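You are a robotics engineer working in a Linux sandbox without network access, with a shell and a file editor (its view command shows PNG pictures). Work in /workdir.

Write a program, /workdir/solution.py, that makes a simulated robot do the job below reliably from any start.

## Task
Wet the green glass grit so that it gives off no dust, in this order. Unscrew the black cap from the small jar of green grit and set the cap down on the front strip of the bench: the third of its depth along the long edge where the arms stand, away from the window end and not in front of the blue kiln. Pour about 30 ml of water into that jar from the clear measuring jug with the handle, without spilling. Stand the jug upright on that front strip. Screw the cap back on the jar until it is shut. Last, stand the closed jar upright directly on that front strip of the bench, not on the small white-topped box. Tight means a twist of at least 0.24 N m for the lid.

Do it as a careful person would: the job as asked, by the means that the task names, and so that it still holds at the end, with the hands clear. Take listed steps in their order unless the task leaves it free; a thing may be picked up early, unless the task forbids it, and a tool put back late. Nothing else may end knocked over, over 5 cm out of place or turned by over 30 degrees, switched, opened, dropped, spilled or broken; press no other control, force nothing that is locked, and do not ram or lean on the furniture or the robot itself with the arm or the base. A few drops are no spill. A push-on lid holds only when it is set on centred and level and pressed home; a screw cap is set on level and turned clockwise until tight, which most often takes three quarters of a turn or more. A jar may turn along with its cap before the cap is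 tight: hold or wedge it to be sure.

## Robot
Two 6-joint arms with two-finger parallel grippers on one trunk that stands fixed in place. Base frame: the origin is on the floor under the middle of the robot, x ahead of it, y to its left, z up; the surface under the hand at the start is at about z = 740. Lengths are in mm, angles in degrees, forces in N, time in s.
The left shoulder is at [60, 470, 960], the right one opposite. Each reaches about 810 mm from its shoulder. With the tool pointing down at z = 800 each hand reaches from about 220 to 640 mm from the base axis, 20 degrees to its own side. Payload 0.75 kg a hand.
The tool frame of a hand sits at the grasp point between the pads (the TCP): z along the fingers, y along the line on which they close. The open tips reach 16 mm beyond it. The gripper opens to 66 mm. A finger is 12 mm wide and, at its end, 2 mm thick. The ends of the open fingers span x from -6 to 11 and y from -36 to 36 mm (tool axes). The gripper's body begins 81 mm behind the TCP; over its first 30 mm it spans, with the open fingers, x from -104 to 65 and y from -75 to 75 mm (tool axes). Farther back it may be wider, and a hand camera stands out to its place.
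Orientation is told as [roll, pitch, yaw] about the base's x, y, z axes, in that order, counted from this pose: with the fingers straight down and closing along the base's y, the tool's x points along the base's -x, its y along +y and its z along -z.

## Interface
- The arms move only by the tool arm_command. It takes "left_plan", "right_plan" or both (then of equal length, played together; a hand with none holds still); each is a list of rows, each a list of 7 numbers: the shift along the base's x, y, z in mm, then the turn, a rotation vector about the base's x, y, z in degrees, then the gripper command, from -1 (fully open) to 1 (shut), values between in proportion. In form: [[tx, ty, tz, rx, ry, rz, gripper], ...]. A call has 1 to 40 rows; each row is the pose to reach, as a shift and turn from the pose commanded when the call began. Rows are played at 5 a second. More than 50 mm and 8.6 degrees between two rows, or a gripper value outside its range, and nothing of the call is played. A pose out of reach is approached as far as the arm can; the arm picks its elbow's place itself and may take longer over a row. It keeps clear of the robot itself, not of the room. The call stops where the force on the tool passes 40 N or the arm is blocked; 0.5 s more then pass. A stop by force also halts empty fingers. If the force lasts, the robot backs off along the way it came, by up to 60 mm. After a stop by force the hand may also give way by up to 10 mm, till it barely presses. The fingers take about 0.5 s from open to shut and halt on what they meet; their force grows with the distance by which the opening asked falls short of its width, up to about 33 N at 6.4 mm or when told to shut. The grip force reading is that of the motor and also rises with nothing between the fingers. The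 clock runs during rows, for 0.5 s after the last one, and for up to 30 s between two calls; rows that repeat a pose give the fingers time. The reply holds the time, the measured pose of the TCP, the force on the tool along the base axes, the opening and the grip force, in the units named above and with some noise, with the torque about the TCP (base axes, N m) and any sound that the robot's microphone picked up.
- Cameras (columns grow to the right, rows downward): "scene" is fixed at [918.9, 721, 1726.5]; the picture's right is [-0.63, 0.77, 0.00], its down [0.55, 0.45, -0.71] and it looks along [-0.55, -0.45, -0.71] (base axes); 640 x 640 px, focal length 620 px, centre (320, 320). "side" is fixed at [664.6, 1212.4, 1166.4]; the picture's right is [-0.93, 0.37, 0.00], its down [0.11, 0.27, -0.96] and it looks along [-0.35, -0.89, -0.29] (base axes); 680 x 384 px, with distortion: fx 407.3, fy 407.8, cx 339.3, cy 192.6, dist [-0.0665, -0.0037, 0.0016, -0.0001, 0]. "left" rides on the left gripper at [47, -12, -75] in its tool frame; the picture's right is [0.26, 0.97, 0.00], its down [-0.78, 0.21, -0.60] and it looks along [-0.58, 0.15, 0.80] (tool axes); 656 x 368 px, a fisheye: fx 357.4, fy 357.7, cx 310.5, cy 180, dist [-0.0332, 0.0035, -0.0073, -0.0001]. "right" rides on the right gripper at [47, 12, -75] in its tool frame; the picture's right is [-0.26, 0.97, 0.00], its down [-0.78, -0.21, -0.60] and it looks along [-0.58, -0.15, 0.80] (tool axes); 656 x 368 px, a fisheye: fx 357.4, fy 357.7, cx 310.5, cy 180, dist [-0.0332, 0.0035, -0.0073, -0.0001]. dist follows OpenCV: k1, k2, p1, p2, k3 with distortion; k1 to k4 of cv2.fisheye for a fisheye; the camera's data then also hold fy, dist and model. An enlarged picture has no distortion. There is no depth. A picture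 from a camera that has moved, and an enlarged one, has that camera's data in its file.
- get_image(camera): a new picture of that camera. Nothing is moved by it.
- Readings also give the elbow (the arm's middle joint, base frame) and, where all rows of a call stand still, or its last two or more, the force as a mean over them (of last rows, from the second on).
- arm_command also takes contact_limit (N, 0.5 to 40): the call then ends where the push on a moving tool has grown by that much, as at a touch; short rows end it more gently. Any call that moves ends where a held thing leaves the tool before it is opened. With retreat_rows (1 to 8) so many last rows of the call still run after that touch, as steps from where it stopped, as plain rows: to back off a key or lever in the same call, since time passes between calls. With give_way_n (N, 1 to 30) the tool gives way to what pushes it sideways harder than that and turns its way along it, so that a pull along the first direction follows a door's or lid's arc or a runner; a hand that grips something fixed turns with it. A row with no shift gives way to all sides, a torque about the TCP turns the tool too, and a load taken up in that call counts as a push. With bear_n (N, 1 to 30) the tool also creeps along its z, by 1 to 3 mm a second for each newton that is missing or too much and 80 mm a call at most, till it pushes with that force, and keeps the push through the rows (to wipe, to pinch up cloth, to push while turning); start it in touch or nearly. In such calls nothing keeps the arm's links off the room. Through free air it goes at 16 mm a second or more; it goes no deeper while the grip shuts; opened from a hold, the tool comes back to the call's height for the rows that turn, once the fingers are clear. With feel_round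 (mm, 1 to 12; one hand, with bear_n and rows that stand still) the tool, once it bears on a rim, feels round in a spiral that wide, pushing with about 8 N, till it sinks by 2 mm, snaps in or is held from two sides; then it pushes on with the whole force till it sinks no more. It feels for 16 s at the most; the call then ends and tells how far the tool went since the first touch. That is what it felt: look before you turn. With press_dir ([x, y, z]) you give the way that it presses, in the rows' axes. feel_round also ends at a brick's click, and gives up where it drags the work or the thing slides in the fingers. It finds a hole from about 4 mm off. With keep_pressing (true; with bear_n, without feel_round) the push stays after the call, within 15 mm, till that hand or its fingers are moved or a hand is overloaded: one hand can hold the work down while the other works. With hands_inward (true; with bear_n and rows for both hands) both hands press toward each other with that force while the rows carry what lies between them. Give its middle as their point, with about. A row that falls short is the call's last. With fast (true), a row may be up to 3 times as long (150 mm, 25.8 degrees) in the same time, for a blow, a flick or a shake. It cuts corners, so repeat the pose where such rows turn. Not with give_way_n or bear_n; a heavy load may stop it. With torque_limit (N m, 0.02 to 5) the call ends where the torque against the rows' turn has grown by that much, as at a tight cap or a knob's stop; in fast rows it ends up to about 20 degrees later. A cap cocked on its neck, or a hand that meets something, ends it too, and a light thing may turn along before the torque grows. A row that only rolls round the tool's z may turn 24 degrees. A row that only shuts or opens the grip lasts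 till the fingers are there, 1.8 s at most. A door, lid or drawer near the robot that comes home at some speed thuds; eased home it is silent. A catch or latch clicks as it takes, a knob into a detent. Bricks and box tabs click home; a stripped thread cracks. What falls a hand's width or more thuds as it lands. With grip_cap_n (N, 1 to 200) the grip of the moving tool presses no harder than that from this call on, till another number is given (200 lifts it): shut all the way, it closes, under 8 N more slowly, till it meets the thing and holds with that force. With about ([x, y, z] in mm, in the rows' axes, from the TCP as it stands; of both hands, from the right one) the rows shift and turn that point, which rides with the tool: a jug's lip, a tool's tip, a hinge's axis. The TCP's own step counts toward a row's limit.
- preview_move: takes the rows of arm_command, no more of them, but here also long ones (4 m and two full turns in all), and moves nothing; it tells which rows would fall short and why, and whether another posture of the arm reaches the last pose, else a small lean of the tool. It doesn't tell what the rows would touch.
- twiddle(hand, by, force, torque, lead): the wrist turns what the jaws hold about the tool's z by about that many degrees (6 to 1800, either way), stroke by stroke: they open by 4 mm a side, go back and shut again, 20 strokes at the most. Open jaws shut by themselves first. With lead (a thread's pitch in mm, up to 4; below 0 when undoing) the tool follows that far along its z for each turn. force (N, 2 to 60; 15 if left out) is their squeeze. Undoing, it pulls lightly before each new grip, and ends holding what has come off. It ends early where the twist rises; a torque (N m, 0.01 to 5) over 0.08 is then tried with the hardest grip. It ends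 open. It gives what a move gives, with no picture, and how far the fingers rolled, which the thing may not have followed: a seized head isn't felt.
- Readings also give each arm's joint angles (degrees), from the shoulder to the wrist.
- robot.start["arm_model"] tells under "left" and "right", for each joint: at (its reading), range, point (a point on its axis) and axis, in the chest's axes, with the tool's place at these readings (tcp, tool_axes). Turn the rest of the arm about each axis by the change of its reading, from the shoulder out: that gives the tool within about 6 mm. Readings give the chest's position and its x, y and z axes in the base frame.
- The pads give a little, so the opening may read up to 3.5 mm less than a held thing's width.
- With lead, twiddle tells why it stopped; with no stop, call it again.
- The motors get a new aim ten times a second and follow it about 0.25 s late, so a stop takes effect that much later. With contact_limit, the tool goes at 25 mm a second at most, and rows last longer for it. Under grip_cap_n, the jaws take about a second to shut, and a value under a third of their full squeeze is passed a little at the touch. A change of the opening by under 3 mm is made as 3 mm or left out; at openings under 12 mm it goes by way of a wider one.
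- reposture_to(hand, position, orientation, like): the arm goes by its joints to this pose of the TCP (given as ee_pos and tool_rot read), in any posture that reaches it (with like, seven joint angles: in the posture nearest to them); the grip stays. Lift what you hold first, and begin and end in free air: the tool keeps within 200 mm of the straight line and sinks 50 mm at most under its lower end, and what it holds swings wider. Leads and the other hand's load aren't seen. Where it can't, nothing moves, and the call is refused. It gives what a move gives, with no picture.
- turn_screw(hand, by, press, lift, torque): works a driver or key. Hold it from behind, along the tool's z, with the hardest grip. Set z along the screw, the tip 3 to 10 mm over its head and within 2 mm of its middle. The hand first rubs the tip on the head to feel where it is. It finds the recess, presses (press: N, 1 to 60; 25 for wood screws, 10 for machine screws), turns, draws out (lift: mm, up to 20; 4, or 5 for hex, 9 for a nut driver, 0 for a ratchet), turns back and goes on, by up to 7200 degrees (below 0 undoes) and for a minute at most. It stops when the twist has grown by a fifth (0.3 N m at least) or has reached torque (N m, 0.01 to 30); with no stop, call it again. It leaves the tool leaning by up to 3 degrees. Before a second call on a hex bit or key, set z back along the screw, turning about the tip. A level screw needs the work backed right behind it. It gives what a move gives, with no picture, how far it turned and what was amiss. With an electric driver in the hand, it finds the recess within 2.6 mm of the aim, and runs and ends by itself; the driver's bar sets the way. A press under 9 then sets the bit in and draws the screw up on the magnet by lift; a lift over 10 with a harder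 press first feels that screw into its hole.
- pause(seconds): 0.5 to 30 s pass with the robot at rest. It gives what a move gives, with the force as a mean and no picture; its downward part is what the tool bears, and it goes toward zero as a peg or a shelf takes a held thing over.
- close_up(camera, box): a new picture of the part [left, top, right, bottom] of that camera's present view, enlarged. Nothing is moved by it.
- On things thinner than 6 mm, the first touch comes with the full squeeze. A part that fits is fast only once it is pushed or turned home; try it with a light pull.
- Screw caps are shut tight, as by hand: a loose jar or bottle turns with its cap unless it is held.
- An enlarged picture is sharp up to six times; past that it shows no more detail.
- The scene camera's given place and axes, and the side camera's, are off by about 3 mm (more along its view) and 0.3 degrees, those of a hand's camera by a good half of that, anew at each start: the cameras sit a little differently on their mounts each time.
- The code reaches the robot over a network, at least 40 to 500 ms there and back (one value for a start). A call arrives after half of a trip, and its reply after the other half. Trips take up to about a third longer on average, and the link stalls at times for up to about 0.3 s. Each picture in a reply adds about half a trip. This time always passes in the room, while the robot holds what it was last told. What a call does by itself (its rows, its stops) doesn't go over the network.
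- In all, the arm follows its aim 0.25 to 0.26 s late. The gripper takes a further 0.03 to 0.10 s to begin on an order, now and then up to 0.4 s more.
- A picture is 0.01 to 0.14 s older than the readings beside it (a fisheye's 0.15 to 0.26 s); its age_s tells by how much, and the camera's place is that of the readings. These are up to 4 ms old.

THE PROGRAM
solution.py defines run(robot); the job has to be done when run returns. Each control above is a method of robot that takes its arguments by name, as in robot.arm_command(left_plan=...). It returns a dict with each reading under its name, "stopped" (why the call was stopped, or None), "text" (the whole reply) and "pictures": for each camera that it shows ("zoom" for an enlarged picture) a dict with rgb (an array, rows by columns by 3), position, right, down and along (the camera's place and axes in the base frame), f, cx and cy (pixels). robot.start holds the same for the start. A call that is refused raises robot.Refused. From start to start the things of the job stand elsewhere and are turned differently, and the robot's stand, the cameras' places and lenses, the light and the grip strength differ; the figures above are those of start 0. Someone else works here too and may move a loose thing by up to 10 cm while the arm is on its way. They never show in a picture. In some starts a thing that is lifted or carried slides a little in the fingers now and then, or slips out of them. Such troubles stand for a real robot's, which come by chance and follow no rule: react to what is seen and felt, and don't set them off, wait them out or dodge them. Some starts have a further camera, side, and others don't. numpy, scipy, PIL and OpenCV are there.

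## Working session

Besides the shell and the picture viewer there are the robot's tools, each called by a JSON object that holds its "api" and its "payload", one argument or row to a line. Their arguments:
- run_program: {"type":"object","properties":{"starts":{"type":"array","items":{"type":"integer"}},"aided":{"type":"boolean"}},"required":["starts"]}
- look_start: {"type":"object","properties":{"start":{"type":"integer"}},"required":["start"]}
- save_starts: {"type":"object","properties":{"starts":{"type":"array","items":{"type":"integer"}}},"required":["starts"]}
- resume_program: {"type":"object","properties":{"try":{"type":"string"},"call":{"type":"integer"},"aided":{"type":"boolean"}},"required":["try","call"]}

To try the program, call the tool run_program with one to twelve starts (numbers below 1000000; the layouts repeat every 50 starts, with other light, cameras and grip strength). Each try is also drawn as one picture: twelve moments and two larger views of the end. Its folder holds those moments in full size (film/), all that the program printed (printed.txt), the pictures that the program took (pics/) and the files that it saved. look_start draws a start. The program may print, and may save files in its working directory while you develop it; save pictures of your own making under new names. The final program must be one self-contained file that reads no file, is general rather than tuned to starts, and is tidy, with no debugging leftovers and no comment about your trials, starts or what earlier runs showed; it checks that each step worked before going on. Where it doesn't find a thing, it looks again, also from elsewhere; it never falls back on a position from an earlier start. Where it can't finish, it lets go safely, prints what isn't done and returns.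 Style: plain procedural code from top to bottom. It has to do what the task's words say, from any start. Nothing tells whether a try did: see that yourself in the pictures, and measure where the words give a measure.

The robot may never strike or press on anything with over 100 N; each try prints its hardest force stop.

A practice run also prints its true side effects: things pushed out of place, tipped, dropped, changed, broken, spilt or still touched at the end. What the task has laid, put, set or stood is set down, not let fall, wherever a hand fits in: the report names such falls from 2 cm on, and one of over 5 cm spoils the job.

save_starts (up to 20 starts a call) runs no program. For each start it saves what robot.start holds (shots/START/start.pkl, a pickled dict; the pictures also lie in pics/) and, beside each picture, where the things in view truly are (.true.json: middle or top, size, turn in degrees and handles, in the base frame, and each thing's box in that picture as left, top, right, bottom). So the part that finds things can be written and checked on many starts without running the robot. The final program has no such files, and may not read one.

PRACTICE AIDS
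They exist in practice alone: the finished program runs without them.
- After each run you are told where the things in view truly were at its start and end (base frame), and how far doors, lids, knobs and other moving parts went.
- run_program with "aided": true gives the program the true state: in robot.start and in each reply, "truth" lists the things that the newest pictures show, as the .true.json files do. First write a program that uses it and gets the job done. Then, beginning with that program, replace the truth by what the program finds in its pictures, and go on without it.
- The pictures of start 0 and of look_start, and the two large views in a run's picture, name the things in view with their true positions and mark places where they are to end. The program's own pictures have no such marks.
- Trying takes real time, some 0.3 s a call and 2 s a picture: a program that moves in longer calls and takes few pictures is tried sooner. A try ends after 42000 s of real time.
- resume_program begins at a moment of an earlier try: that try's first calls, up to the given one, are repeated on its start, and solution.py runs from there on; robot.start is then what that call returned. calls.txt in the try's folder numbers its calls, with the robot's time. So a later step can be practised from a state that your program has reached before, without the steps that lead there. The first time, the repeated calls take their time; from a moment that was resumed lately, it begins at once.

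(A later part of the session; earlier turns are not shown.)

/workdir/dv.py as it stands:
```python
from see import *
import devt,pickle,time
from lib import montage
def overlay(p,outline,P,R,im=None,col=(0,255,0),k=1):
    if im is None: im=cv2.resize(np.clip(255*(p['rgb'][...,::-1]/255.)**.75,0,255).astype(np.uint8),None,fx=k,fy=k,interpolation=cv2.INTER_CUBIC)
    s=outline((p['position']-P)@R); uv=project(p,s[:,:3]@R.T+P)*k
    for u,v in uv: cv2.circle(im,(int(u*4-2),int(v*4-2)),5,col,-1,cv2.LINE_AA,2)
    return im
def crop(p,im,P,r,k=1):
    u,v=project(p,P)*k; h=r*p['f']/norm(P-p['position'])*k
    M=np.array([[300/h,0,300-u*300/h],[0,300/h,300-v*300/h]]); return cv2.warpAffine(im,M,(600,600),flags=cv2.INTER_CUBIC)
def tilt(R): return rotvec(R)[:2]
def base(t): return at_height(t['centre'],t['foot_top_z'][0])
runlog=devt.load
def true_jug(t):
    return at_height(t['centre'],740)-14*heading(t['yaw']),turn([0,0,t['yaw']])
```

{"api": "run_program", "payload": {
  "starts": [1,7,14,16,17,18,19,20,21,22],
  "aided": true
}}

```text
start 1: the program ran to its end; ended at 582 s after 307 calls; force stops 0; side effects: none; picture: runs/030_start1/film.png
truly, at the start (base frame, mm): green frit jar middle [430.0, -150.0, 842.0], turned -90.0 degrees; lid middle [430.0, -150.0, 876.0], turned -90.0 degrees; bench front strip top [450.0, 150.0, 740.0], turned -90.0 degrees; measuring jug middle [413.0, 212.0, 812.0], turned -5.0 degrees; dark lens box middle [430.0, -150.0, 773.0], turned -90.0 degrees
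truly, at the end (base frame, mm): green frit jar middle [435.0, -319.0, 776.0], turned -112.0 degrees; lid middle [435.0, -319.0, 810.0], turned -29.0 degrees; bench front strip top [450.0, 150.0, 740.0], turned -90.0 degrees; measuring jug middle [471.0, 268.0, 812.0], turned 68.0 degrees; dark lens box middle [430.0, -150.0, 773.0], turned -90.0 degrees; ultraviolet lamp slider middle [605.0, -29.0, 769.0], slid to -0.0 (shut 0.0, open 8.0); ultraviolet hand lamp middle [605.0, -27.0, 754.0], turned -90.0 degrees; lid middle [685.0, -145.0, 810.0], turned -90.0 degrees; lid middle [700.0, -80.0, 810.0], turned -90.0 degrees; coral frit jar middle [685.0, -145.0, 776.0], turned -90.0 degrees; quench jar middle [675.0, -230.0, 790.0], turned -90.0 degrees; cobalt frit jar middle [700.0, -80.0, 776.0], turned -90.0 degrees; cobalt rod end middle [626.0, -335.0, 747.0], turned -100.0 degrees; scrap glass tin middle [650.0, -335.0, 770.0], turned -90.0 degrees; sea green rod end middle [642.0, -335.0, 747.0], turned -92.0 degrees; coral rod end middle [658.0, -335.0, 747.0], turned -84.0 degrees
truly, parts that move: ultraviolet lamp slider slides from 0 (shut) to 8 (open) mm: -0 at the start, -0 to -0 on the way, -0 at the end; lighter button slides from 0 (shut) to 6 (open) mm: -0 at the start, -0 to -0 on the way, -0 at the end; tweezer arm turns from 0 (shut) to 5 (open) degrees: -0 at the start, -0 to -0 on the way, -0 at the end; kiln door turns from 0 (shut) to 92 (open) degrees: 0 at the start, 0 to 0 on the way, 0 at the end

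start 7: the program ran to its end; ended at 378 s after 205 calls; force stops 0; side effects: none; picture: runs/030_start7/film.png
truly, at the start (base frame, mm): green frit jar middle [430.0, -100.0, 842.0], turned -90.0 degrees; lid middle [430.0, -100.0, 876.0], turned -90.0 degrees; bench front strip top [450.0, 200.0, 740.0], turned -90.0 degrees; measuring jug middle [388.0, 182.0, 812.0], turned 4.0 degrees; dark lens box middle [430.0, -100.0, 773.0], turned -90.0 degrees
truly, at the end (base frame, mm): green frit jar middle [438.0, -268.0, 776.0], turned -109.0 degrees; lid middle [438.0, -268.0, 810.0], turned -14.0 degrees; bench front strip top [450.0, 200.0, 740.0], turned -90.0 degrees; measuring jug middle [491.0, 226.0, 812.0], turned 64.0 degrees; dark lens box middle [430.0, -100.0, 773.0], turned -90.0 degrees; ultraviolet lamp slider middle [605.0, 21.0, 769.0], slid to -0.0 (shut 0.0, open 8.0); ultraviolet hand lamp middle [605.0, 23.0, 754.0], turned -90.0 degrees; lid middle [685.0, -95.0, 810.0], turned -90.0 degrees; lid middle [700.0, -30.0, 810.0], turned -90.0 degrees; coral frit jar middle [685.0, -95.0, 776.0], turned -90.0 degrees; quench jar middle [675.0, -180.0, 790.0], turned -90.0 degrees; cobalt frit jar middle [700.0, -30.0, 776.0], turned -90.0 degrees; scrap glass tin middle [650.0, -285.0, 770.0], turned -90.0 degrees; frit dish middle [735.0, 55.0, 753.0], turned -90.0 degrees; white rod end middle [674.0, -285.0, 747.0], turned -76.0 degrees
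truly, parts that move: ultraviolet lamp slider slides from 0 (shut) to 8 (open) mm: -0 at the start, -0 to -0 on the way, -0 at the end; lighter button slides from 0 (shut) to 6 (open) mm: -0 at the start, -0 to -0 on the way, -0 at the end; tweezer arm turns from 0 (shut) to 5 (open) degrees: -0 at the start, -0 to -0 on the way, -0 at the end; kiln door turns from 0 (shut) to 92 (open) degrees: 0 at the start, 0 to 0 on the way, 0 at the end; kiln rod flap turns from 0 (shut) to 120 (open) degrees: -0 at the start, -0 to -0 on the way, -0 at the end; top drawer slides from 0 (shut) to 290 (open) mm: 0 at the start, 0 to 0 on the way, 0 at the end

start 14: the program ran to its end; ended at 407 s after 201 calls; force stops 0; side effects: none; picture: runs/030_start14/film.png
truly, at the start (base frame, mm): green frit jar middle [380.0, -150.0, 842.0], turned -90.0 degrees; lid middle [380.0, -150.0, 876.0], turned -90.0 degrees; bench front strip top [400.0, 150.0, 740.0], turned -90.0 degrees; measuring jug middle [422.0, 109.0, 812.0], turned -178.0 degrees; dark lens box middle [380.0, -150.0, 773.0], turned -90.0 degrees; lid middle [635.0, -145.0, 810.0], turned -90.0 degrees; ultraviolet hand lamp middle [555.0, -27.0, 754.0], turned -90.0 degrees; quench jar middle [625.0, -230.0, 790.0], turned -90.0 degrees
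truly, at the end (base frame, mm): green frit jar middle [387.0, -322.0, 776.0], turned -106.0 degrees; lid middle [387.0, -322.0, 810.0], turned -101.0 degrees; bench front strip top [400.0, 150.0, 740.0], turned -90.0 degrees; measuring jug middle [446.0, 171.0, 812.0], turned 65.0 degrees; dark lens box middle [380.0, -150.0, 773.0], turned -90.0 degrees; ultraviolet lamp slider middle [555.0, -29.0, 769.0], slid to -0.0 (shut 0.0, open 8.0); ultraviolet hand lamp middle [555.0, -27.0, 754.0], turned -90.0 degrees; lid middle [635.0, -145.0, 810.0], turned -90.0 degrees; lid middle [650.0, -80.0, 810.0], turned -90.0 degrees; coral frit jar middle [635.0, -145.0, 776.0], turned -90.0 degrees; quench jar middle [625.0, -230.0, 790.0], turned -90.0 degrees; cobalt frit jar middle [650.0, -80.0, 776.0], turned -90.0 degrees; scrap glass tin middle [600.0, -335.0, 770.0], turned -90.0 degrees; frit dish middle [685.0, 5.0, 753.0], turned -90.0 degrees; white rod end middle [624.0, -335.0, 747.0], turned -76.0 degrees
truly, parts that move: ultraviolet lamp slider slides from 0 (shut) to 8 (open) mm: -0 at the start, -0 to -0 on the way, -0 at the end; lighter button slides from 0 (shut) to 6 (open) mm: -0 at the start, -0 to -0 on the way, -0 at the end; tweezer arm turns from 0 (shut) to 5 (open) degrees: -0 at the start, -0 to -0 on the way, -0 at the end; kiln door turns from 0 (shut) to 92 (open) degrees: 0 at the start, 0 to 0 on the way, 0 at the end; kiln rod flap turns from 0 (shut) to 120 (open) degrees: -0 at the start, -0 to -0 on the way, -0 at the end; top drawer slides from 0 (shut) to 290 (open) mm: 0 at the start, 0 to 0 on the way, 0 at the end

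start 16: the program ran to its end; ended at 446 s after 225 calls; force stops 0; side effects: none; picture: runs/030_start16/film.png
truly, at the start (base frame, mm): green frit jar middle [380.0, -100.0, 842.0], turned -90.0 degrees; lid middle [380.0, -100.0, 876.0], turned -90.0 degrees; bench front strip top [400.0, 200.0, 740.0], turned -90.0 degrees; measuring jug middle [362.0, 244.0, 812.0], turned 152.0 degrees; dark lens box middle [380.0, -100.0, 773.0], turned -90.0 degrees; lighter button middle [555.0, 287.0, 761.0], slid to -0.0 (shut 0.0, open 6.0); ultraviolet lamp slider middle [555.0, 21.0, 769.0], slid to -0.0 (shut 0.0, open 8.0); spark lighter middle [555.0, 258.0, 750.0], turned -90.0 degrees; ultraviolet hand lamp middle [555.0, 23.0, 754.0], turned -90.0 degrees
truly, at the end (base frame, mm): green frit jar middle [385.0, -270.0, 776.0], turned -107.0 degrees; lid middle [385.0, -270.0, 810.0], turned -111.0 degrees; bench front strip top [400.0, 200.0, 740.0], turned -90.0 degrees; measuring jug middle [440.0, 199.0, 812.0], turned 68.0 degrees; dark lens box middle [380.0, -100.0, 773.0], turned -90.0 degrees; ultraviolet lamp slider middle [555.0, 21.0, 769.0], slid to -0.0 (shut 0.0, open 8.0); ultraviolet hand lamp middle [555.0, 23.0, 754.0], turned -90.0 degrees; lid middle [635.0, -95.0, 810.0], turned -90.0 degrees; lid middle [650.0, -30.0, 810.0], turned -90.0 degrees; coral frit jar middle [635.0, -95.0, 776.0], turned -90.0 degrees; quench jar middle [625.0, -180.0, 790.0], turned -90.0 degrees; cobalt frit jar middle [650.0, -30.0, 776.0], turned -90.0 degrees; cobalt rod end middle [576.0, -285.0, 747.0], turned -100.0 degrees; scrap glass tin middle [600.0, -285.0, 770.0], turned -90.0 degrees; frit dish middle [685.0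, 55.0, 753.0], turned -90.0 degrees; white rod end middle [624.0, -285.0, 747.0], turned -76.0 degrees
truly, parts that move: lighter button slides from 0 (shut) to 6 (open) mm: -0 at the start, -0 to -0 on the way, -0 at the end; ultraviolet lamp slider slides from 0 (shut) to 8 (open) mm: -0 at the start, -0 to -0 on the way, -0 at the end; tweezer arm turns from 0 (shut) to 5 (open) degrees: -0 at the start, -0 to -0 on the way, -0 at the end; kiln rod flap turns from 0 (shut) to 120 (open) degrees: -0 at the start, -0 to -0 on the way, -0 at the end; kiln door turns from 0 (shut) to 92 (open) degrees: 0 at the start, 0 to 0 on the way, 0 at the end

start 17: the program ran to its end; ended at 446 s after 205 calls; force stops 0; side effects: none; picture: runs/030_start17/film.png
truly, at the start (base frame, mm): green frit jar middle [330.0, -100.0, 842.0], turned -90.0 degrees; lid middle [330.0, -100.0, 876.0], turned -90.0 degrees; bench front strip top [350.0, 200.0, 740.0], turned -90.0 degrees; measuring jug middle [288.0, 130.0, 812.0], turned 73.0 degrees; dark lens box middle [330.0, -100.0, 773.0], turned -90.0 degrees; ultraviolet lamp slider middle [505.0, 21.0, 769.0], slid to -0.0 (shut 0.0, open 8.0); lid middle [585.0, -95.0, 810.0], turned -90.0 degrees; ultraviolet hand lamp middle [505.0, 23.0, 754.0], turned -90.0 degrees; lid middle [600.0, -30.0, 810.0], turned -90.0 degrees; quench jar middle [575.0, -180.0, 790.0], turned -90.0 degrees; lighter button middle [505.0, 287.0, 761.0], slid to -0.0 (shut 0.0, open 6.0); coral frit jar middle [585.0, -95.0, 776.0], turned -90.0 degrees
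truly, at the end (base frame, mm): green frit jar middle [337.0, -267.0, 776.0], turned -114.0 degrees; lid middle [337.0, -267.0, 810.0], turned -25.0 degrees; bench front strip top [350.0, 200.0, 740.0], turned -90.0 degrees; measuring jug middle [390.0, 185.0, 812.0], turned 61.0 degrees; dark lens box middle [329.0, -100.0, 773.0], turned -90.0 degrees; ultraviolet lamp slider middle [505.0, 21.0, 769.0], slid to -0.0 (shut 0.0, open 8.0); ultraviolet hand lamp middle [505.0, 23.0, 754.0], turned -90.0 degrees; lid middle [585.0, -95.0, 810.0], turned -90.0 degrees; lid middle [600.0, -30.0, 810.0], turned -90.0 degrees; coral frit jar middle [585.0, -95.0, 776.0], turned -90.0 degrees; quench jar middle [575.0, -180.0, 790.0], turned -90.0 degrees; cobalt frit jar middle [600.0, -30.0, 776.0], turned -90.0 degrees; scrap glass tin middle [550.0, -285.0, 770.0], turned -90.0 degrees; frit dish middle [635.0, 55.0, 753.0], turned -90.0 degrees; white rod end middle [574.0, -285.0, 747.0], turned -76.0 degrees; kiln door middle [610.0, -534.0, 918.0], turned to 0.0 degrees (shut 0.0, open 92.0)
truly, parts that move: ultraviolet lamp slider slides from 0 (shut) to 8 (open) mm: -0 at the start, -0 to -0 on the way, -0 at the end; lighter button slides from 0 (shut) to 6 (open) mm: -0 at the start, -0 to -0 on the way, -0 at the end; tweezer arm turns from 0 (shut) to 5 (open) degrees: -0 at the start, -0 to -0 on the way, -0 at the end; kiln rod flap turns from 0 (shut) to 120 (open) degrees: -0 at the start, -0 to -0 on the way, -0 at the end; kiln door turns from 0 (shut) to 92 (open) degrees: 0 at the start, 0 to 0 on the way, 0 at the end

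start 18: the program ran to its end; ended at 464 s after 211 calls; force stops 0; side effects: none; picture: runs/030_start18/film.png
truly, at the start (base frame, mm): green frit jar middle [380.0, -150.0, 842.0], turned -90.0 degrees; lid middle [380.0, -150.0, 876.0], turned -90.0 degrees; bench front strip top [400.0, 150.0, 740.0], turned -90.0 degrees; measuring jug middle [413.0, 114.0, 812.0], turned -119.0 degrees; dark lens box middle [380.0, -150.0, 773.0], turned -90.0 degrees; ultraviolet lamp slider middle [555.0, -29.0, 769.0], slid to -0.0 (shut 0.0, open 8.0); lid middle [635.0, -145.0, 810.0], turned -90.0 degrees; ultraviolet hand lamp middle [555.0, -27.0, 754.0], turned -90.0 degrees; lid middle [650.0, -80.0, 810.0], turned -90.0 degrees; quench jar middle [625.0, -230.0, 790.0], turned -90.0 degrees; coral frit jar middle [635.0, -145.0, 776.0], turned -90.0 degrees
truly, at the end (base frame, mm): green frit jar middle [384.0, -323.0, 776.0], turned -108.0 degrees; lid middle [384.0, -323.0, 810.0], turned -13.0 degrees; bench front strip top [400.0, 150.0, 740.0], turned -90.0 degrees; measuring jug middle [452.0, 175.0, 812.0], turned 69.0 degrees; dark lens box middle [380.0, -150.0, 773.0], turned -90.0 degrees; ultraviolet lamp slider middle [555.0, -29.0, 769.0], slid to -0.0 (shut 0.0, open 8.0); ultraviolet hand lamp middle [555.0, -27.0, 754.0], turned -90.0 degrees; lid middle [635.0, -145.0, 810.0], turned -90.0 degrees; lid middle [650.0, -80.0, 810.0], turned -90.0 degrees; coral frit jar middle [635.0, -145.0, 776.0], turned -90.0 degrees; quench jar middle [625.0, -230.0, 790.0], turned -90.0 degrees; cobalt frit jar middle [650.0, -80.0, 776.0], turned -90.0 degrees; scrap glass tin middle [600.0, -335.0, 770.0], turned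 -90.0 degrees; frit dish middle [685.0, 5.0, 753.0], turned -90.0 degrees; white rod end middle [624.0, -335.0, 747.0], turned -76.0 degrees
truly, parts that move: ultraviolet lamp slider slides from 0 (shut) to 8 (open) mm: -0 at the start, -0 to -0 on the way, -0 at the end; lighter button slides from 0 (shut) to 6 (open) mm: -0 at the start, -0 to -0 on the way, -0 at the end; tweezer arm turns from 0 (shut) to 5 (open) degrees: -0 at the start, -0 to -0 on the way, -0 at the end; kiln door turns from 0 (shut) to 92 (open) degrees: 0 at the start, 0 to 0 on the way, 0 at the end; kiln rod flap turns from 0 (shut) to 120 (open) degrees: -0 at the start, -0 to -0 on the way, -0 at the end; top drawer slides from 0 (shut) to 290 (open) mm: 0 at the start, 0 to 0 on the way, 0 at the end

start 19: the program ran to its end; ended at 355 s after 198 calls; force stops 0; side effects: none; picture: runs/030_start19/film.png
truly, at the start (base frame, mm): green frit jar middle [380.0, -150.0, 842.0], turned -90.0 degrees; lid middle [380.0, -150.0, 876.0], turned -90.0 degrees; bench front strip top [400.0, 150.0, 740.0], turned -90.0 degrees; measuring jug middle [374.0, 237.0, 812.0], turned 64.0 degrees; dark lens box middle [380.0, -150.0, 773.0], turned -90.0 degrees; ultraviolet lamp slider middle [555.0, -29.0, 769.0], slid to -0.0 (shut 0.0, open 8.0); ultraviolet hand lamp middle [555.0, -27.0, 754.0], turned -90.0 degrees
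truly, at the end (base frame, mm): green frit jar middle [388.0, -314.0, 776.0], turned -105.0 degrees; lid middle [388.0, -314.0, 810.0], turned -94.0 degrees; bench front strip top [400.0, 150.0, 740.0], turned -90.0 degrees; measuring jug middle [428.0, 166.0, 812.0], turned 69.0 degrees; dark lens box middle [380.0, -150.0, 773.0], turned -90.0 degrees; ultraviolet lamp slider middle [555.0, -29.0, 769.0], slid to -0.0 (shut 0.0, open 8.0); ultraviolet hand lamp middle [555.0, -27.0, 754.0], turned -90.0 degrees; lid middle [635.0, -145.0, 810.0], turned -90.0 degrees; lid middle [650.0, -80.0, 810.0], turned -90.0 degrees; coral frit jar middle [635.0, -145.0, 776.0], turned -90.0 degrees; quench jar middle [625.0, -230.0, 790.0], turned -90.0 degrees; cobalt frit jar middle [650.0, -80.0, 776.0], turned -90.0 degrees; scrap glass tin middle [600.0, -335.0, 770.0], turned -90.0 degrees; frit dish middle [685.0, 5.0, 753.0], turned -90.0 degrees; white rod end middle [624.0, -335.0, 747.0], turned -76.0 degrees
truly, parts that move: ultraviolet lamp slider slides from 0 (shut) to 8 (open) mm: -0 at the start, -0 to -0 on the way, -0 at the end; lighter button slides from 0 (shut) to 6 (open) mm: -0 at the start, -0 to -0 on the way, -0 at the end; tweezer arm turns from 0 (shut) to 5 (open) degrees: -0 at the start, -0 to -0 on the way, -0 at the end; kiln door turns from 0 (shut) to 92 (open) degrees: 0 at the start, 0 to 0 on the way, 0 at the end; kiln rod flap turns from 0 (shut) to 120 (open) degrees: -0 at the start, -0 to -0 on the way, -0 at the end; top drawer slides from 0 (shut) to 290 (open) mm: 0 at the start, 0 to 0 on the way, 0 at the end

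start 20: the program ran to its end; ended at 509 s after 226 calls; force stops 0; side effects: none; picture: runs/030_start20/film.png
truly, at the start (base frame, mm): green frit jar middle [380.0, -200.0, 842.0], turned -90.0 degrees; lid middle [380.0, -200.0, 876.0], turned -90.0 degrees; bench front strip top [400.0, 100.0, 740.0], turned -90.0 degrees; measuring jug middle [367.0, 46.0, 812.0], turned -64.0 degrees; dark lens box middle [380.0, -200.0, 773.0], turned -90.0 degrees; lid middle [635.0, -195.0, 810.0], turned -90.0 degrees; quench jar middle [625.0, -280.0, 790.0], turned -90.0 degrees; scrap glass tin middle [600.0, -385.0, 770.0], turned -90.0 degrees; sea green rod end middle [592.0, -385.0, 747.0], turned -92.0 degrees; coral rod end middle [608.0, -385.0, 747.0], turned -84.0 degrees; coral frit jar middle [635.0, -195.0, 776.0], turned -90.0 degrees; white rod end middle [624.0, -385.0, 747.0], turned -76.0 degrees; lid middle [650.0, -130.0, 810.0], turned -90.0 degrees; ultraviolet lamp slider middle [555.0, -79.0, 769.0], slid to -0.0 (shut 0.0, open 8.0); ultraviolet hand lamp middle [555.0, -77.0, 754.0], turned -90.0 degrees; cobalt frit jar middle [650.0, -130.0, 776.0], turned -90.0 degrees
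truly, at the end (base frame, mm): green frit jar middle [391.0, -368.0, 776.0], turned -101.0 degrees; lid middle [391.0, -368.0, 810.0], turned -98.0 degrees; bench front strip top [400.0, 100.0, 740.0], turned -90.0 degrees; measuring jug middle [433.0, 165.0, 812.0], turned 68.0 degrees; dark lens box middle [380.0, -200.0, 773.0], turned -90.0 degrees; ultraviolet lamp slider middle [555.0, -79.0, 769.0], slid to -0.0 (shut 0.0, open 8.0); ultraviolet hand lamp middle [555.0, -77.0, 754.0], turned -90.0 degrees; lid middle [635.0, -195.0, 810.0], turned -90.0 degrees; lid middle [650.0, -130.0, 810.0], turned -90.0 degrees; coral frit jar middle [635.0, -195.0, 776.0], turned -90.0 degrees; quench jar middle [625.0, -280.0, 790.0], turned -90.0 degrees; cobalt frit jar middle [650.0, -130.0, 776.0], turned -90.0 degrees; scrap glass tin middle [600.0, -385.0, 770.0], turned -90.0 degrees; frit dish middle [685.0, -45.0, 753.0], turned -90.0 degrees; white rod end middle [624.0, -385.0, 747.0], turned -76.0 degrees
truly, parts that move: ultraviolet lamp slider slides from 0 (shut) to 8 (open) mm: -0 at the start, -0 to -0 on the way, -0 at the end; lighter button slides from 0 (shut) to 6 (open) mm: -0 at the start, -0 to -0 on the way, -0 at the end; tweezer arm turns from 0 (shut) to 5 (open) degrees: -0 at the start, -0 to -0 on the way, -0 at the end; kiln door turns from 0 (shut) to 92 (open) degrees: 0 at the start, 0 to 0 on the way, 0 at the end; kiln rod flap turns from 0 (shut) to 120 (open) degrees: -0 at the start, -0 to -0 on the way, -0 at the end; top drawer slides from 0 (shut) to 290 (open) mm: 0 at the start, 0 to 0 on the way, 0 at the end

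start 21: the program ran to its end; ended at 388 s after 200 calls; force stops 0; side effects: none; picture: runs/030_start21/film.png
truly, at the start (base frame, mm): green frit jar middle [430.0, -150.0, 842.0], turned -90.0 degrees; lid middle [430.0, -150.0, 876.0], turned -90.0 degrees; bench front strip top [450.0, 150.0, 740.0], turned -90.0 degrees; measuring jug middle [422.0, 82.0, 812.0], turned -43.0 degrees; dark lens box middle [430.0, -150.0, 773.0], turned -90.0 degrees
truly, at the end (base frame, mm): green frit jar middle [440.0, -323.0, 776.0], turned -106.0 degrees; lid middle [440.0, -323.0, 810.0], turned -11.0 degrees; bench front strip top [450.0, 150.0, 740.0], turned -90.0 degrees; measuring jug middle [490.0, 225.0, 812.0], turned 66.0 degrees; dark lens box middle [430.0, -150.0, 773.0], turned -90.0 degrees; ultraviolet lamp slider middle [605.0, -29.0, 769.0], slid to -0.0 (shut 0.0, open 8.0); ultraviolet hand lamp middle [605.0, -27.0, 754.0], turned -90.0 degrees; lid middle [685.0, -145.0, 810.0], turned -90.0 degrees; lid middle [700.0, -80.0, 810.0], turned -90.0 degrees; coral frit jar middle [685.0, -145.0, 776.0], turned -90.0 degrees; quench jar middle [675.0, -230.0, 790.0], turned -90.0 degrees; cobalt frit jar middle [700.0, -80.0, 776.0], turned -90.0 degrees; cobalt rod end middle [626.0, -335.0, 747.0], turned -100.0 degrees; scrap glass tin middle [650.0, -335.0, 770.0], turned -90.0 degrees; frit dish middle [735.0, 5.0, 753.0], turned -90.0 degrees; white rod end middle [674.0, -335.0, 747.0], turned -76.0 degrees
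truly, parts that move: ultraviolet lamp slider slides from 0 (shut) to 8 (open) mm: -0 at the start, -0 to -0 on the way, -0 at the end; lighter button slides from 0 (shut) to 6 (open) mm: -0 at the start, -0 to -0 on the way, -0 at the end; tweezer arm turns from 0 (shut) to 5 (open) degrees: -0 at the start, -0 to -0 on the way, -0 at the end; kiln door turns from 0 (shut) to 92 (open) degrees: 0 at the start, 0 to 0 on the way, 0 at the end; kiln rod flap turns from 0 (shut) to 120 (open) degrees: -0 at the start, -0 to -0 on the way, -0 at the end; top drawer slides from 0 (shut) to 290 (open) mm: 0 at the start, 0 to 0 on the way, 0 at the end

start 22: the program ran to its end; ended at 580 s after 377 calls; force stops 0; side effects: none; picture: runs/030_start22/film.png
truly, at the start (base frame, mm): green frit jar middle [430.0, -150.0, 842.0], turned -90.0 degrees; lid middle [430.0, -150.0, 876.0], turned -90.0 degrees; bench front strip top [450.0, 150.0, 740.0], turned -90.0 degrees; measuring jug middle [427.0, 234.0, 812.0], turned 136.0 degrees; dark lens box middle [430.0, -150.0, 773.0], turned -90.0 degrees
truly, at the end (base frame, mm): green frit jar middle [439.0, -316.0, 776.0], turned -103.0 degrees; lid middle [439.0, -316.0, 810.0], turned 9.0 degrees; bench front strip top [450.0, 150.0, 740.0], turned -90.0 degrees; measuring jug middle [486.0, 252.0, 812.0], turned 76.0 degrees; dark lens box middle [430.0, -150.0, 773.0], turned -90.0 degrees; ultraviolet lamp slider middle [605.0, -29.0, 769.0], slid to -0.0 (shut 0.0, open 8.0); ultraviolet hand lamp middle [605.0, -27.0, 754.0], turned -90.0 degrees; lid middle [685.0, -145.0, 810.0], turned -90.0 degrees; lid middle [700.0, -80.0, 810.0], turned -90.0 degrees; coral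 frit jar middle [685.0, -145.0, 776.0], turned -90.0 degrees; quench jar middle [675.0, -230.0, 790.0], turned -90.0 degrees; cobalt frit jar middle [700.0, -80.0, 776.0], turned -90.0 degrees; cobalt rod end middle [626.0, -335.0, 747.0], turned -100.0 degrees; scrap glass tin middle [650.0, -335.0, 770.0], turned -90.0 degrees; sea green rod end middle [642.0, -335.0, 747.0], turned -92.0 degrees; frit dish middle [735.0, 5.0, 753.0], turned -90.0 degrees
truly, parts that move: ultraviolet lamp slider slides from 0 (shut) to 8 (open) mm: -0 at the start, -0 to -0 on the way, -0 at the end; lighter button slides from 0 (shut) to 6 (open) mm: -0 at the start, -0 to -0 on the way, -0 at the end; tweezer arm turns from 0 (shut) to 5 (open) degrees: -0 at the start, -0 to -0 on the way, -0 at the end; kiln rod flap turns from 0 (shut) to 120 (open) degrees: -0 at the start, -0 to -0 on the way, -0 at the end; kiln door turns from 0 (shut) to 92 (open) degrees: 0 at the start, 0 to 0 on the way, 0 at the end
```

```bash
cd /workdir; cat > sm.py <<'E'
import sys,glob,re
# summary of a batch: sm.py 030
for d in sorted(glob.glob('runs/%s_start*'%sys.argv[1]),key=lambda d:int(d.split('start')[1])):
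    t=open(d+'/out.txt').read().split('\n'); n=0; o=[]; ml=[]; push=0
    for l in t:
        m=re.match(r' *(\d+) +[\d.]+ [lr] (\S+)',l)
        if m:
            n=int(m.group(1)); push+=m.group(2).startswith('seat_cap<')
        if l.startswith('   DASH'): w=l.split(); ml.append('%s:%s'%(w[2][:4],w[-1]))
        if l.startswith(('TROUBLE','   turned','Done','Stopped','   REFUSED','Traceback')): o.append('%d %s'%(n,l.strip()[:110]))
    print(d[5:],' '.join(ml),'| pushes',push,'| aims',sum('watch' in l for l in t)); print('     ',' || '.join(o))
E
python3 sm.py 030; cat t29.py
```

```text
030_start1 63.0:0.0 66.2:0.0 69.4:1.7 72.6:20.4 73.2:30.0 | pushes 12 | aims 4
      205 TROUBLE shut_jar the cap does not go over the neck || 294 turned 266 slit -0.03 || 307 Done.
030_start7 63.0:0.0 66.2:0.0 69.4:0.0 72.7:6.9 75.2:21.1 75.8:32.9 | pushes 1 | aims 4
      192 turned 274 slit 0.02 || 205 Done.
030_start14 63.0:0.0 66.2:0.0 69.4:0.0 72.7:14.3 74.1:27.2 | pushes 1 | aims 4
      188 turned 353 slit -0.03 || 201 Done.
030_start16 63.0:0.0 66.2:0.0 69.4:2.7 72.4:15.8 73.7:29.6 | pushes 2 | aims 5
      80 TROUBLE wet_grit the jug was not where it had been seen || 212 turned 357 slit -0.0 || 225 Done.
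030_start17 63.0:0.0 66.2:0.0 69.4:1.5 72.7:4.8 75.5:16.2 76.9:26.8 | pushes 2 | aims 4
      192 turned 266 slit 0.13 || 205 Done.
030_start18 63.0:0.0 66.2:0.0 69.4:0.0 66.4:0.0 69.7:0.0 72.9:2.7 75.8:15.6 77.2:29.6 | pushes 1 | aims 6
      198 turned 266 slit -0.01 || 211 Done.
030_start19 63.0:0.0 66.2:0.0 69.4:4.2 72.3:15.3 73.7:30.4 | pushes 1 | aims 4
      185 turned 353 slit 0.08 || 198 Done.
030_start20 63.0:0.0 66.2:0.0 69.4:0.6 72.7:5.9 75.5:22.3 75.8:29.6 | pushes 1 | aims 4
      213 turned 357 slit 0.04 || 226 Done.
030_start21 63.0:0.0 66.2:0.0 69.4:0.4 72.7:16.0 73.9:29.6 | pushes 2 | aims 4
      187 turned 266 slit -0.01 || 200 Done.
030_start22 63.0:0.0 66.2:0.0 69.4:0.0 72.7:5.5 75.5:21.1 76.0:29.6 | pushes 18 | aims 4
      214 TROUBLE shut_jar the cap does not go over the neck || 293 TROUBLE shut_jar the cap does not go over the neck || 364 turned 263 slit 0.21 || 377 Done.
from dv import *
import sys
def unroll(e,k=8):
    p=e['picture']
    P,R=true_jug(e['truth']['measuring jug'])
    P,R,m=fit([p],lambda eye:np.r_[jug_body_outline(eye),arc(49.8,1,*visible_half(eye,50),40)],P,LEVEL,[4,4,0,0,0,0])
    zs=np.linspace(35,-5,40*k); an=np.linspace(-75,75,450)
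    g=P+(jug_wall(zs)-2.4)[:,None,None]*heading(bearing(p['position']-P)+an)+zs[:,None,None]*UP
    im=sample(p['rgb'],project(p,g))[...,::-1].astype(float); im=np.ascontiguousarray(np.clip(128+2.5*(im-im.mean((0,1))),0,255).astype(np.uint8))
    for z in range(0,35,5):
        v=int((35-z)*k); im[v,::6]=(0,255,255); cv2.putText(im,str(z),(2,v-2),0,.4,(0,255,255),1)
    return im,m
rows=[]
for run in sys.argv[1:]:
    L=runlog(run); ims=[]
    a=[e for e in L if e['tag']=='wet_grit' and e['camera']!='left_zoom'][-2:]; b=[e for e in L if e['tag']=='after'][-2:]
    for e in (a[0],b[0],a[1],b[1]):
        im,m=unroll(e); cv2.putText(im,'%s %s %s %.2f'%(run,e['tag'],e['camera'],m),(30,14),0,.45,(255,255,255),1); ims.append(im)
    rows.append(np.hstack(ims))
cv2.imwrite('view/a.png',np.vstack(rows))
```

```bash
cd /workdir; for k in 19 21 7 14; do echo == $k; awk '/CHECKPOINT over/{c++} c>=1' runs/030_start$k/out.txt | awk '/CHECKPOINT shut_jar/{exit} 1' | grep -E "roll<screw|stopped|true|gap|seat_cap<" | sed -E 's/ +/ /g' | cut -c1-200; done
```

```text
== 19
 true lid [377, -152, 888, -86, 1]
 true lid [379, -153, 888, -86, 0]
154 261.7 r seat_cap<shut_jar [ 368.5 -155.6 898. ] q [ 46.3 22.9 89.9 -2. 67. -128.8] F [-5.6, -6.5, -3.1] [0.3, -0.14, 0.0] o 42.4
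 true lid [377, -153, 882, -86, 1]
 gap [-0. -0.4 68.9] guess [-0.8 -1. 69.3] 0.55
156 267.7 r roll<screw_down [ 364.8 -153.7 897.7] q [ 46.4 23. 89.9 -2.1 66.8 -38.8] F [0.0, -1.7, -0.8] [0.27, -0.15, 0.02] o 42.4
 true jar [374, -154, 844, -88, 1] lid [374, -155, 881, -176, 0]
 true jar [377, -153, 844, -88, 1] lid [377, -153, 880, -175, 1]
162 282.9 r roll<screw_down [ 364.6 -154. 889.8] q [ 46.4 22.9 91.7 -2. 64.1 -39.2] F [3.9, 3.5, -0.1] [-0.17, 0.33, 0.09] o 42.9
 true jar [374, -154, 843, -88, 1] lid [373, -154, 879, 95, 2]
 true jar [377, -152, 843, -87, 1] lid [376, -152, 878, 96, 1]
167 296.5 r roll<screw_down [ 363.3 -153.7 888.9] q [ 46.5 22.8 92.1 -1.8 63.7 -39.3] F [-0.6, 1.6, -0.1] [0.26, -0.21, 0.15] o 42.4
 true jar [373, -154, 843, -88, 2] lid [372, -155, 878, 6, 2]
 true jar [376, -152, 843, -88, 1] lid [376, -153, 877, 7, 1]
174 314.5 r roll<screw_down [ 365.5 -154.3 890.5] q [ 46.3 22.7 91.9 -1.9 63.7 -47. ] F [5.2, 5.1, 2.0] [-0.21, 0.33, -0.22] o 42.9
 >> ['stopped in row 22 (right hand): the torque grew by the amount asked; the commanded pose is now the measured one']
 true lid [375, -154, 877, -74, 1]
 true lid [375, -152, 876, -74, 1]
181 325.8 r roll<screw_down [ 368.2 -156. 889.6] q [ 45.7 22.3 92.7 -0.5 62.9 -126.4] F [-5.3, -4.9, -0.8] [0.12, -0.28, -0.42] o 42.9
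 >> ['stopped in row 3 (right hand): the torque grew by the amount asked; the commanded pose is now the measured one']
 true lid [375, -152, 876, -78, 0]
== 21
158 300.4 r seat_cap<shut_jar [ 422.7 -144.5 899. ] q [ 40. 28.5 79.3 2.6 71.6 -137.2] F [-1.9, -2.1, 5.9] [-0.25, 0.18, 0.0] o 42.8
 true lid [425, -153, 885, -90, 1]
 gap [-1.5 -0.6 73.7] guess [-1.2 -0.2 73.5] 0.61
 true lid [427, -154, 888, -90, 1]
164 308.6 r seat_cap<shut_jar [ 424.1 -143.9 893.3] q [ 39.9 29.6 78.7 2.8 71.7 -137.3] F [1.0, -0.1, -0.1] [0.26, -0.03, 0.01] o 42.8
 true lid [426, -153, 879, -90, 1]
 gap [ 0.2 -0.3 67.5] guess [-0.4 -0.1 68. ] 0.6
166 314.9 r roll<screw_down [ 427.7 -144. 892.5] q [ 39.9 29.6 78.8 2.6 71.8 -47.5] F [-1.4, -1.8, -0.7] [-0.08, -0.24, 0.08] o 42.6
 true lid [428, -152, 878, -180, 1]
 true lid [427, -153, 878, 180, 0]
 true lid [427, -153, 878, -180, 0]
171 329.1 r roll<screw_down [ 426.9 -143.4 892. ] q [ 39.9 29.6 78.9 3. 71.7 -47.4] F [-10.8, -10.7, 0.0] [0.42, -0.49, 0.03] o 42.6
 true lid [427, -153, 877, 90, 1]
176 344.1 r roll<screw_down [ 426.8 -143. 891.8] q [ 39.8 29.6 79. 3.1 71.4 -53.9] F [-12.5, -10.8, 0.4] [0.39, -0.37, -0.11] o 42.8
 >> ['stopped in row 23 (right hand): the torque grew by the amount asked; the commanded pose is now the measured one']
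 true lid [427, -153, 876, 8, 1]
183 356.4 r roll<screw_down [ 424. -144.1 891.7] q [ 39.1 29.5 79.2 4.9 71.1 -134.4] F [-7.9, -5.5, -0.1] [0.21, -0.38, -0.46] o 42.8
 >> ['stopped in row 3 (right hand): the torque grew by the amount asked; the commanded pose is now the measured one']
 true lid [427, -153, 876, 4, 1]
 true jar [427, -153, 843, -92, 2]
 true jar [428, -152, 845, -91, 1] lid [428, -152, 878, 4, 1]
== 7
 true lid [429, -103, 889, -88, 1]
160 286.7 r seat_cap<shut_jar [418.5 -93.6 897.8] q [ 44.5 35.4 68.8 3.5 74. -136. ] F [-2.9, -3.1, -1.5] [0.21, -0.29, 0.0] o 42.6
 true lid [427, -103, 879, -88, 0]
 gap [ 0.2 -0.1 67.8] guess [-1.4 0.3 68.5] 0.56
162 292.8 r roll<screw_down [416.7 -92.6 896.7] q [ 44.5 35.5 68.8 3.5 73.9 -46.5] F [-3.8, -3.6, -0.7] [0.1, -0.19, 0.09] o 42.6
 true lid [426, -103, 878, -178, 1]
168 308.0 r roll<screw_down [416.7 -92.3 890.6] q [ 44.6 35.6 69.9 3.4 72.3 -46.1] F [0.0, 1.4, -0.6] [0.18, -0.29, 0.07] o 42.2
 true lid [426, -103, 877, 92, 1]
175 326.1 r roll<screw_down [414.5 -93. 890.8] q [ 44.7 35.7 69.6 3.4 73.1 -47.7] F [-7.6, -5.8, 0.3] [0.37, -0.37, 0.43] o 42.5
 true jar [425, -105, 843, -92, 1] lid [424, -105, 877, 5, 1]
 true jar [428, -103, 844, -92, 1] lid [427, -103, 877, 6, 1]
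181 336.9 r roll<screw_down [417.9 -92.7 893.2] q [ 44.7 35.8 69. 3.2 73.6 -132.4] F [2.0, 1.8, 0.5] [-0.37, 0.19, -0.48] o 42.6
 >> ['stopped in row 3 (right hand): the torque grew by the amount asked; the commanded pose is now the measured one']
 true lid [428, -102, 877, 2, 1]
187 345.4 r roll<screw_down [417.8 -91.6 892.2] q [ 44.7 35.7 69.4 3.4 72.9 -133.2] F [1.3, 3.4, 0.2] [-0.23, 0.15, -0.47] o 42.2
 >> ['stopped in row 3 (right hand): the torque grew by the amount asked; the commanded pose is now the measured one']
 true jar [428, -101, 844, -96, 1] lid [428, -101, 878, -1, 1]
== 14
 true lid [377, -153, 889, -91, 0]
158 307.9 r seat_cap<shut_jar [ 377.6 -143.1 897.7] q [ 43.7 23.4 88.7 2.5 69.1 -128.6] F [-6.0, -6.0, -2.8] [0.36, -0.25, -0.02] o 42.4
 true lid [376, -153, 881, -91, 0]
 gap [ 0.2 -0.8 69. ] guess [-0.5 -0.9 68.8] 0.59
160 314.3 r roll<screw_down [ 380.3 -143.3 896.1] q [ 43.7 23.5 88.8 2.5 69. -39.1] F [-5.2, -5.7, -3.1] [0.4, -0.39, 0.05] o 42.4
 true lid [379, -152, 880, 179, 1]
166 330.2 r roll<screw_down [ 380.1 -142.9 894.1] q [ 43.7 23.4 89.3 2.7 68.2 -38.7] F [-0.1, -1.0, 1.8] [-0.05, 0.13, 0.02] o 42.4
 true lid [378, -151, 878, 89, 0]
171 344.9 r roll<screw_down [ 379.7 -142.5 894.3] q [ 43.6 23.4 89.3 3. 68.2 -38.8] F [-7.2, -4.5, 0.4] [0.26, -0.17, -0.04] o 42.4
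 true lid [378, -152, 878, -1, 1]
176 359.4 r roll<screw_down [ 380.6 -142.7 894.5] q [ 43.5 23.4 89.4 3.1 68. -50.2] F [-4.8, -4.3, 0.3] [0.19, -0.25, -0.19] o 42.5
 >> ['stopped in row 21 (right hand): the torque grew by the amount asked; the commanded pose is now the measured one']
 true lid [379, -152, 876, -79, 1]
183 372.1 r roll<screw_down [ 377.8 -142. 894.4] q [ 42.8 23.2 89.7 4.8 67.5 -123.6] F [-6.7, -5.2, -0.1] [0.15, -0.3, -0.33] o 42.6
 >> ['stopped in row 3 (right hand): the torque grew by the amount asked; the commanded pose is now the measured one']
 true lid [378, -152, 876, -85, 1]
```

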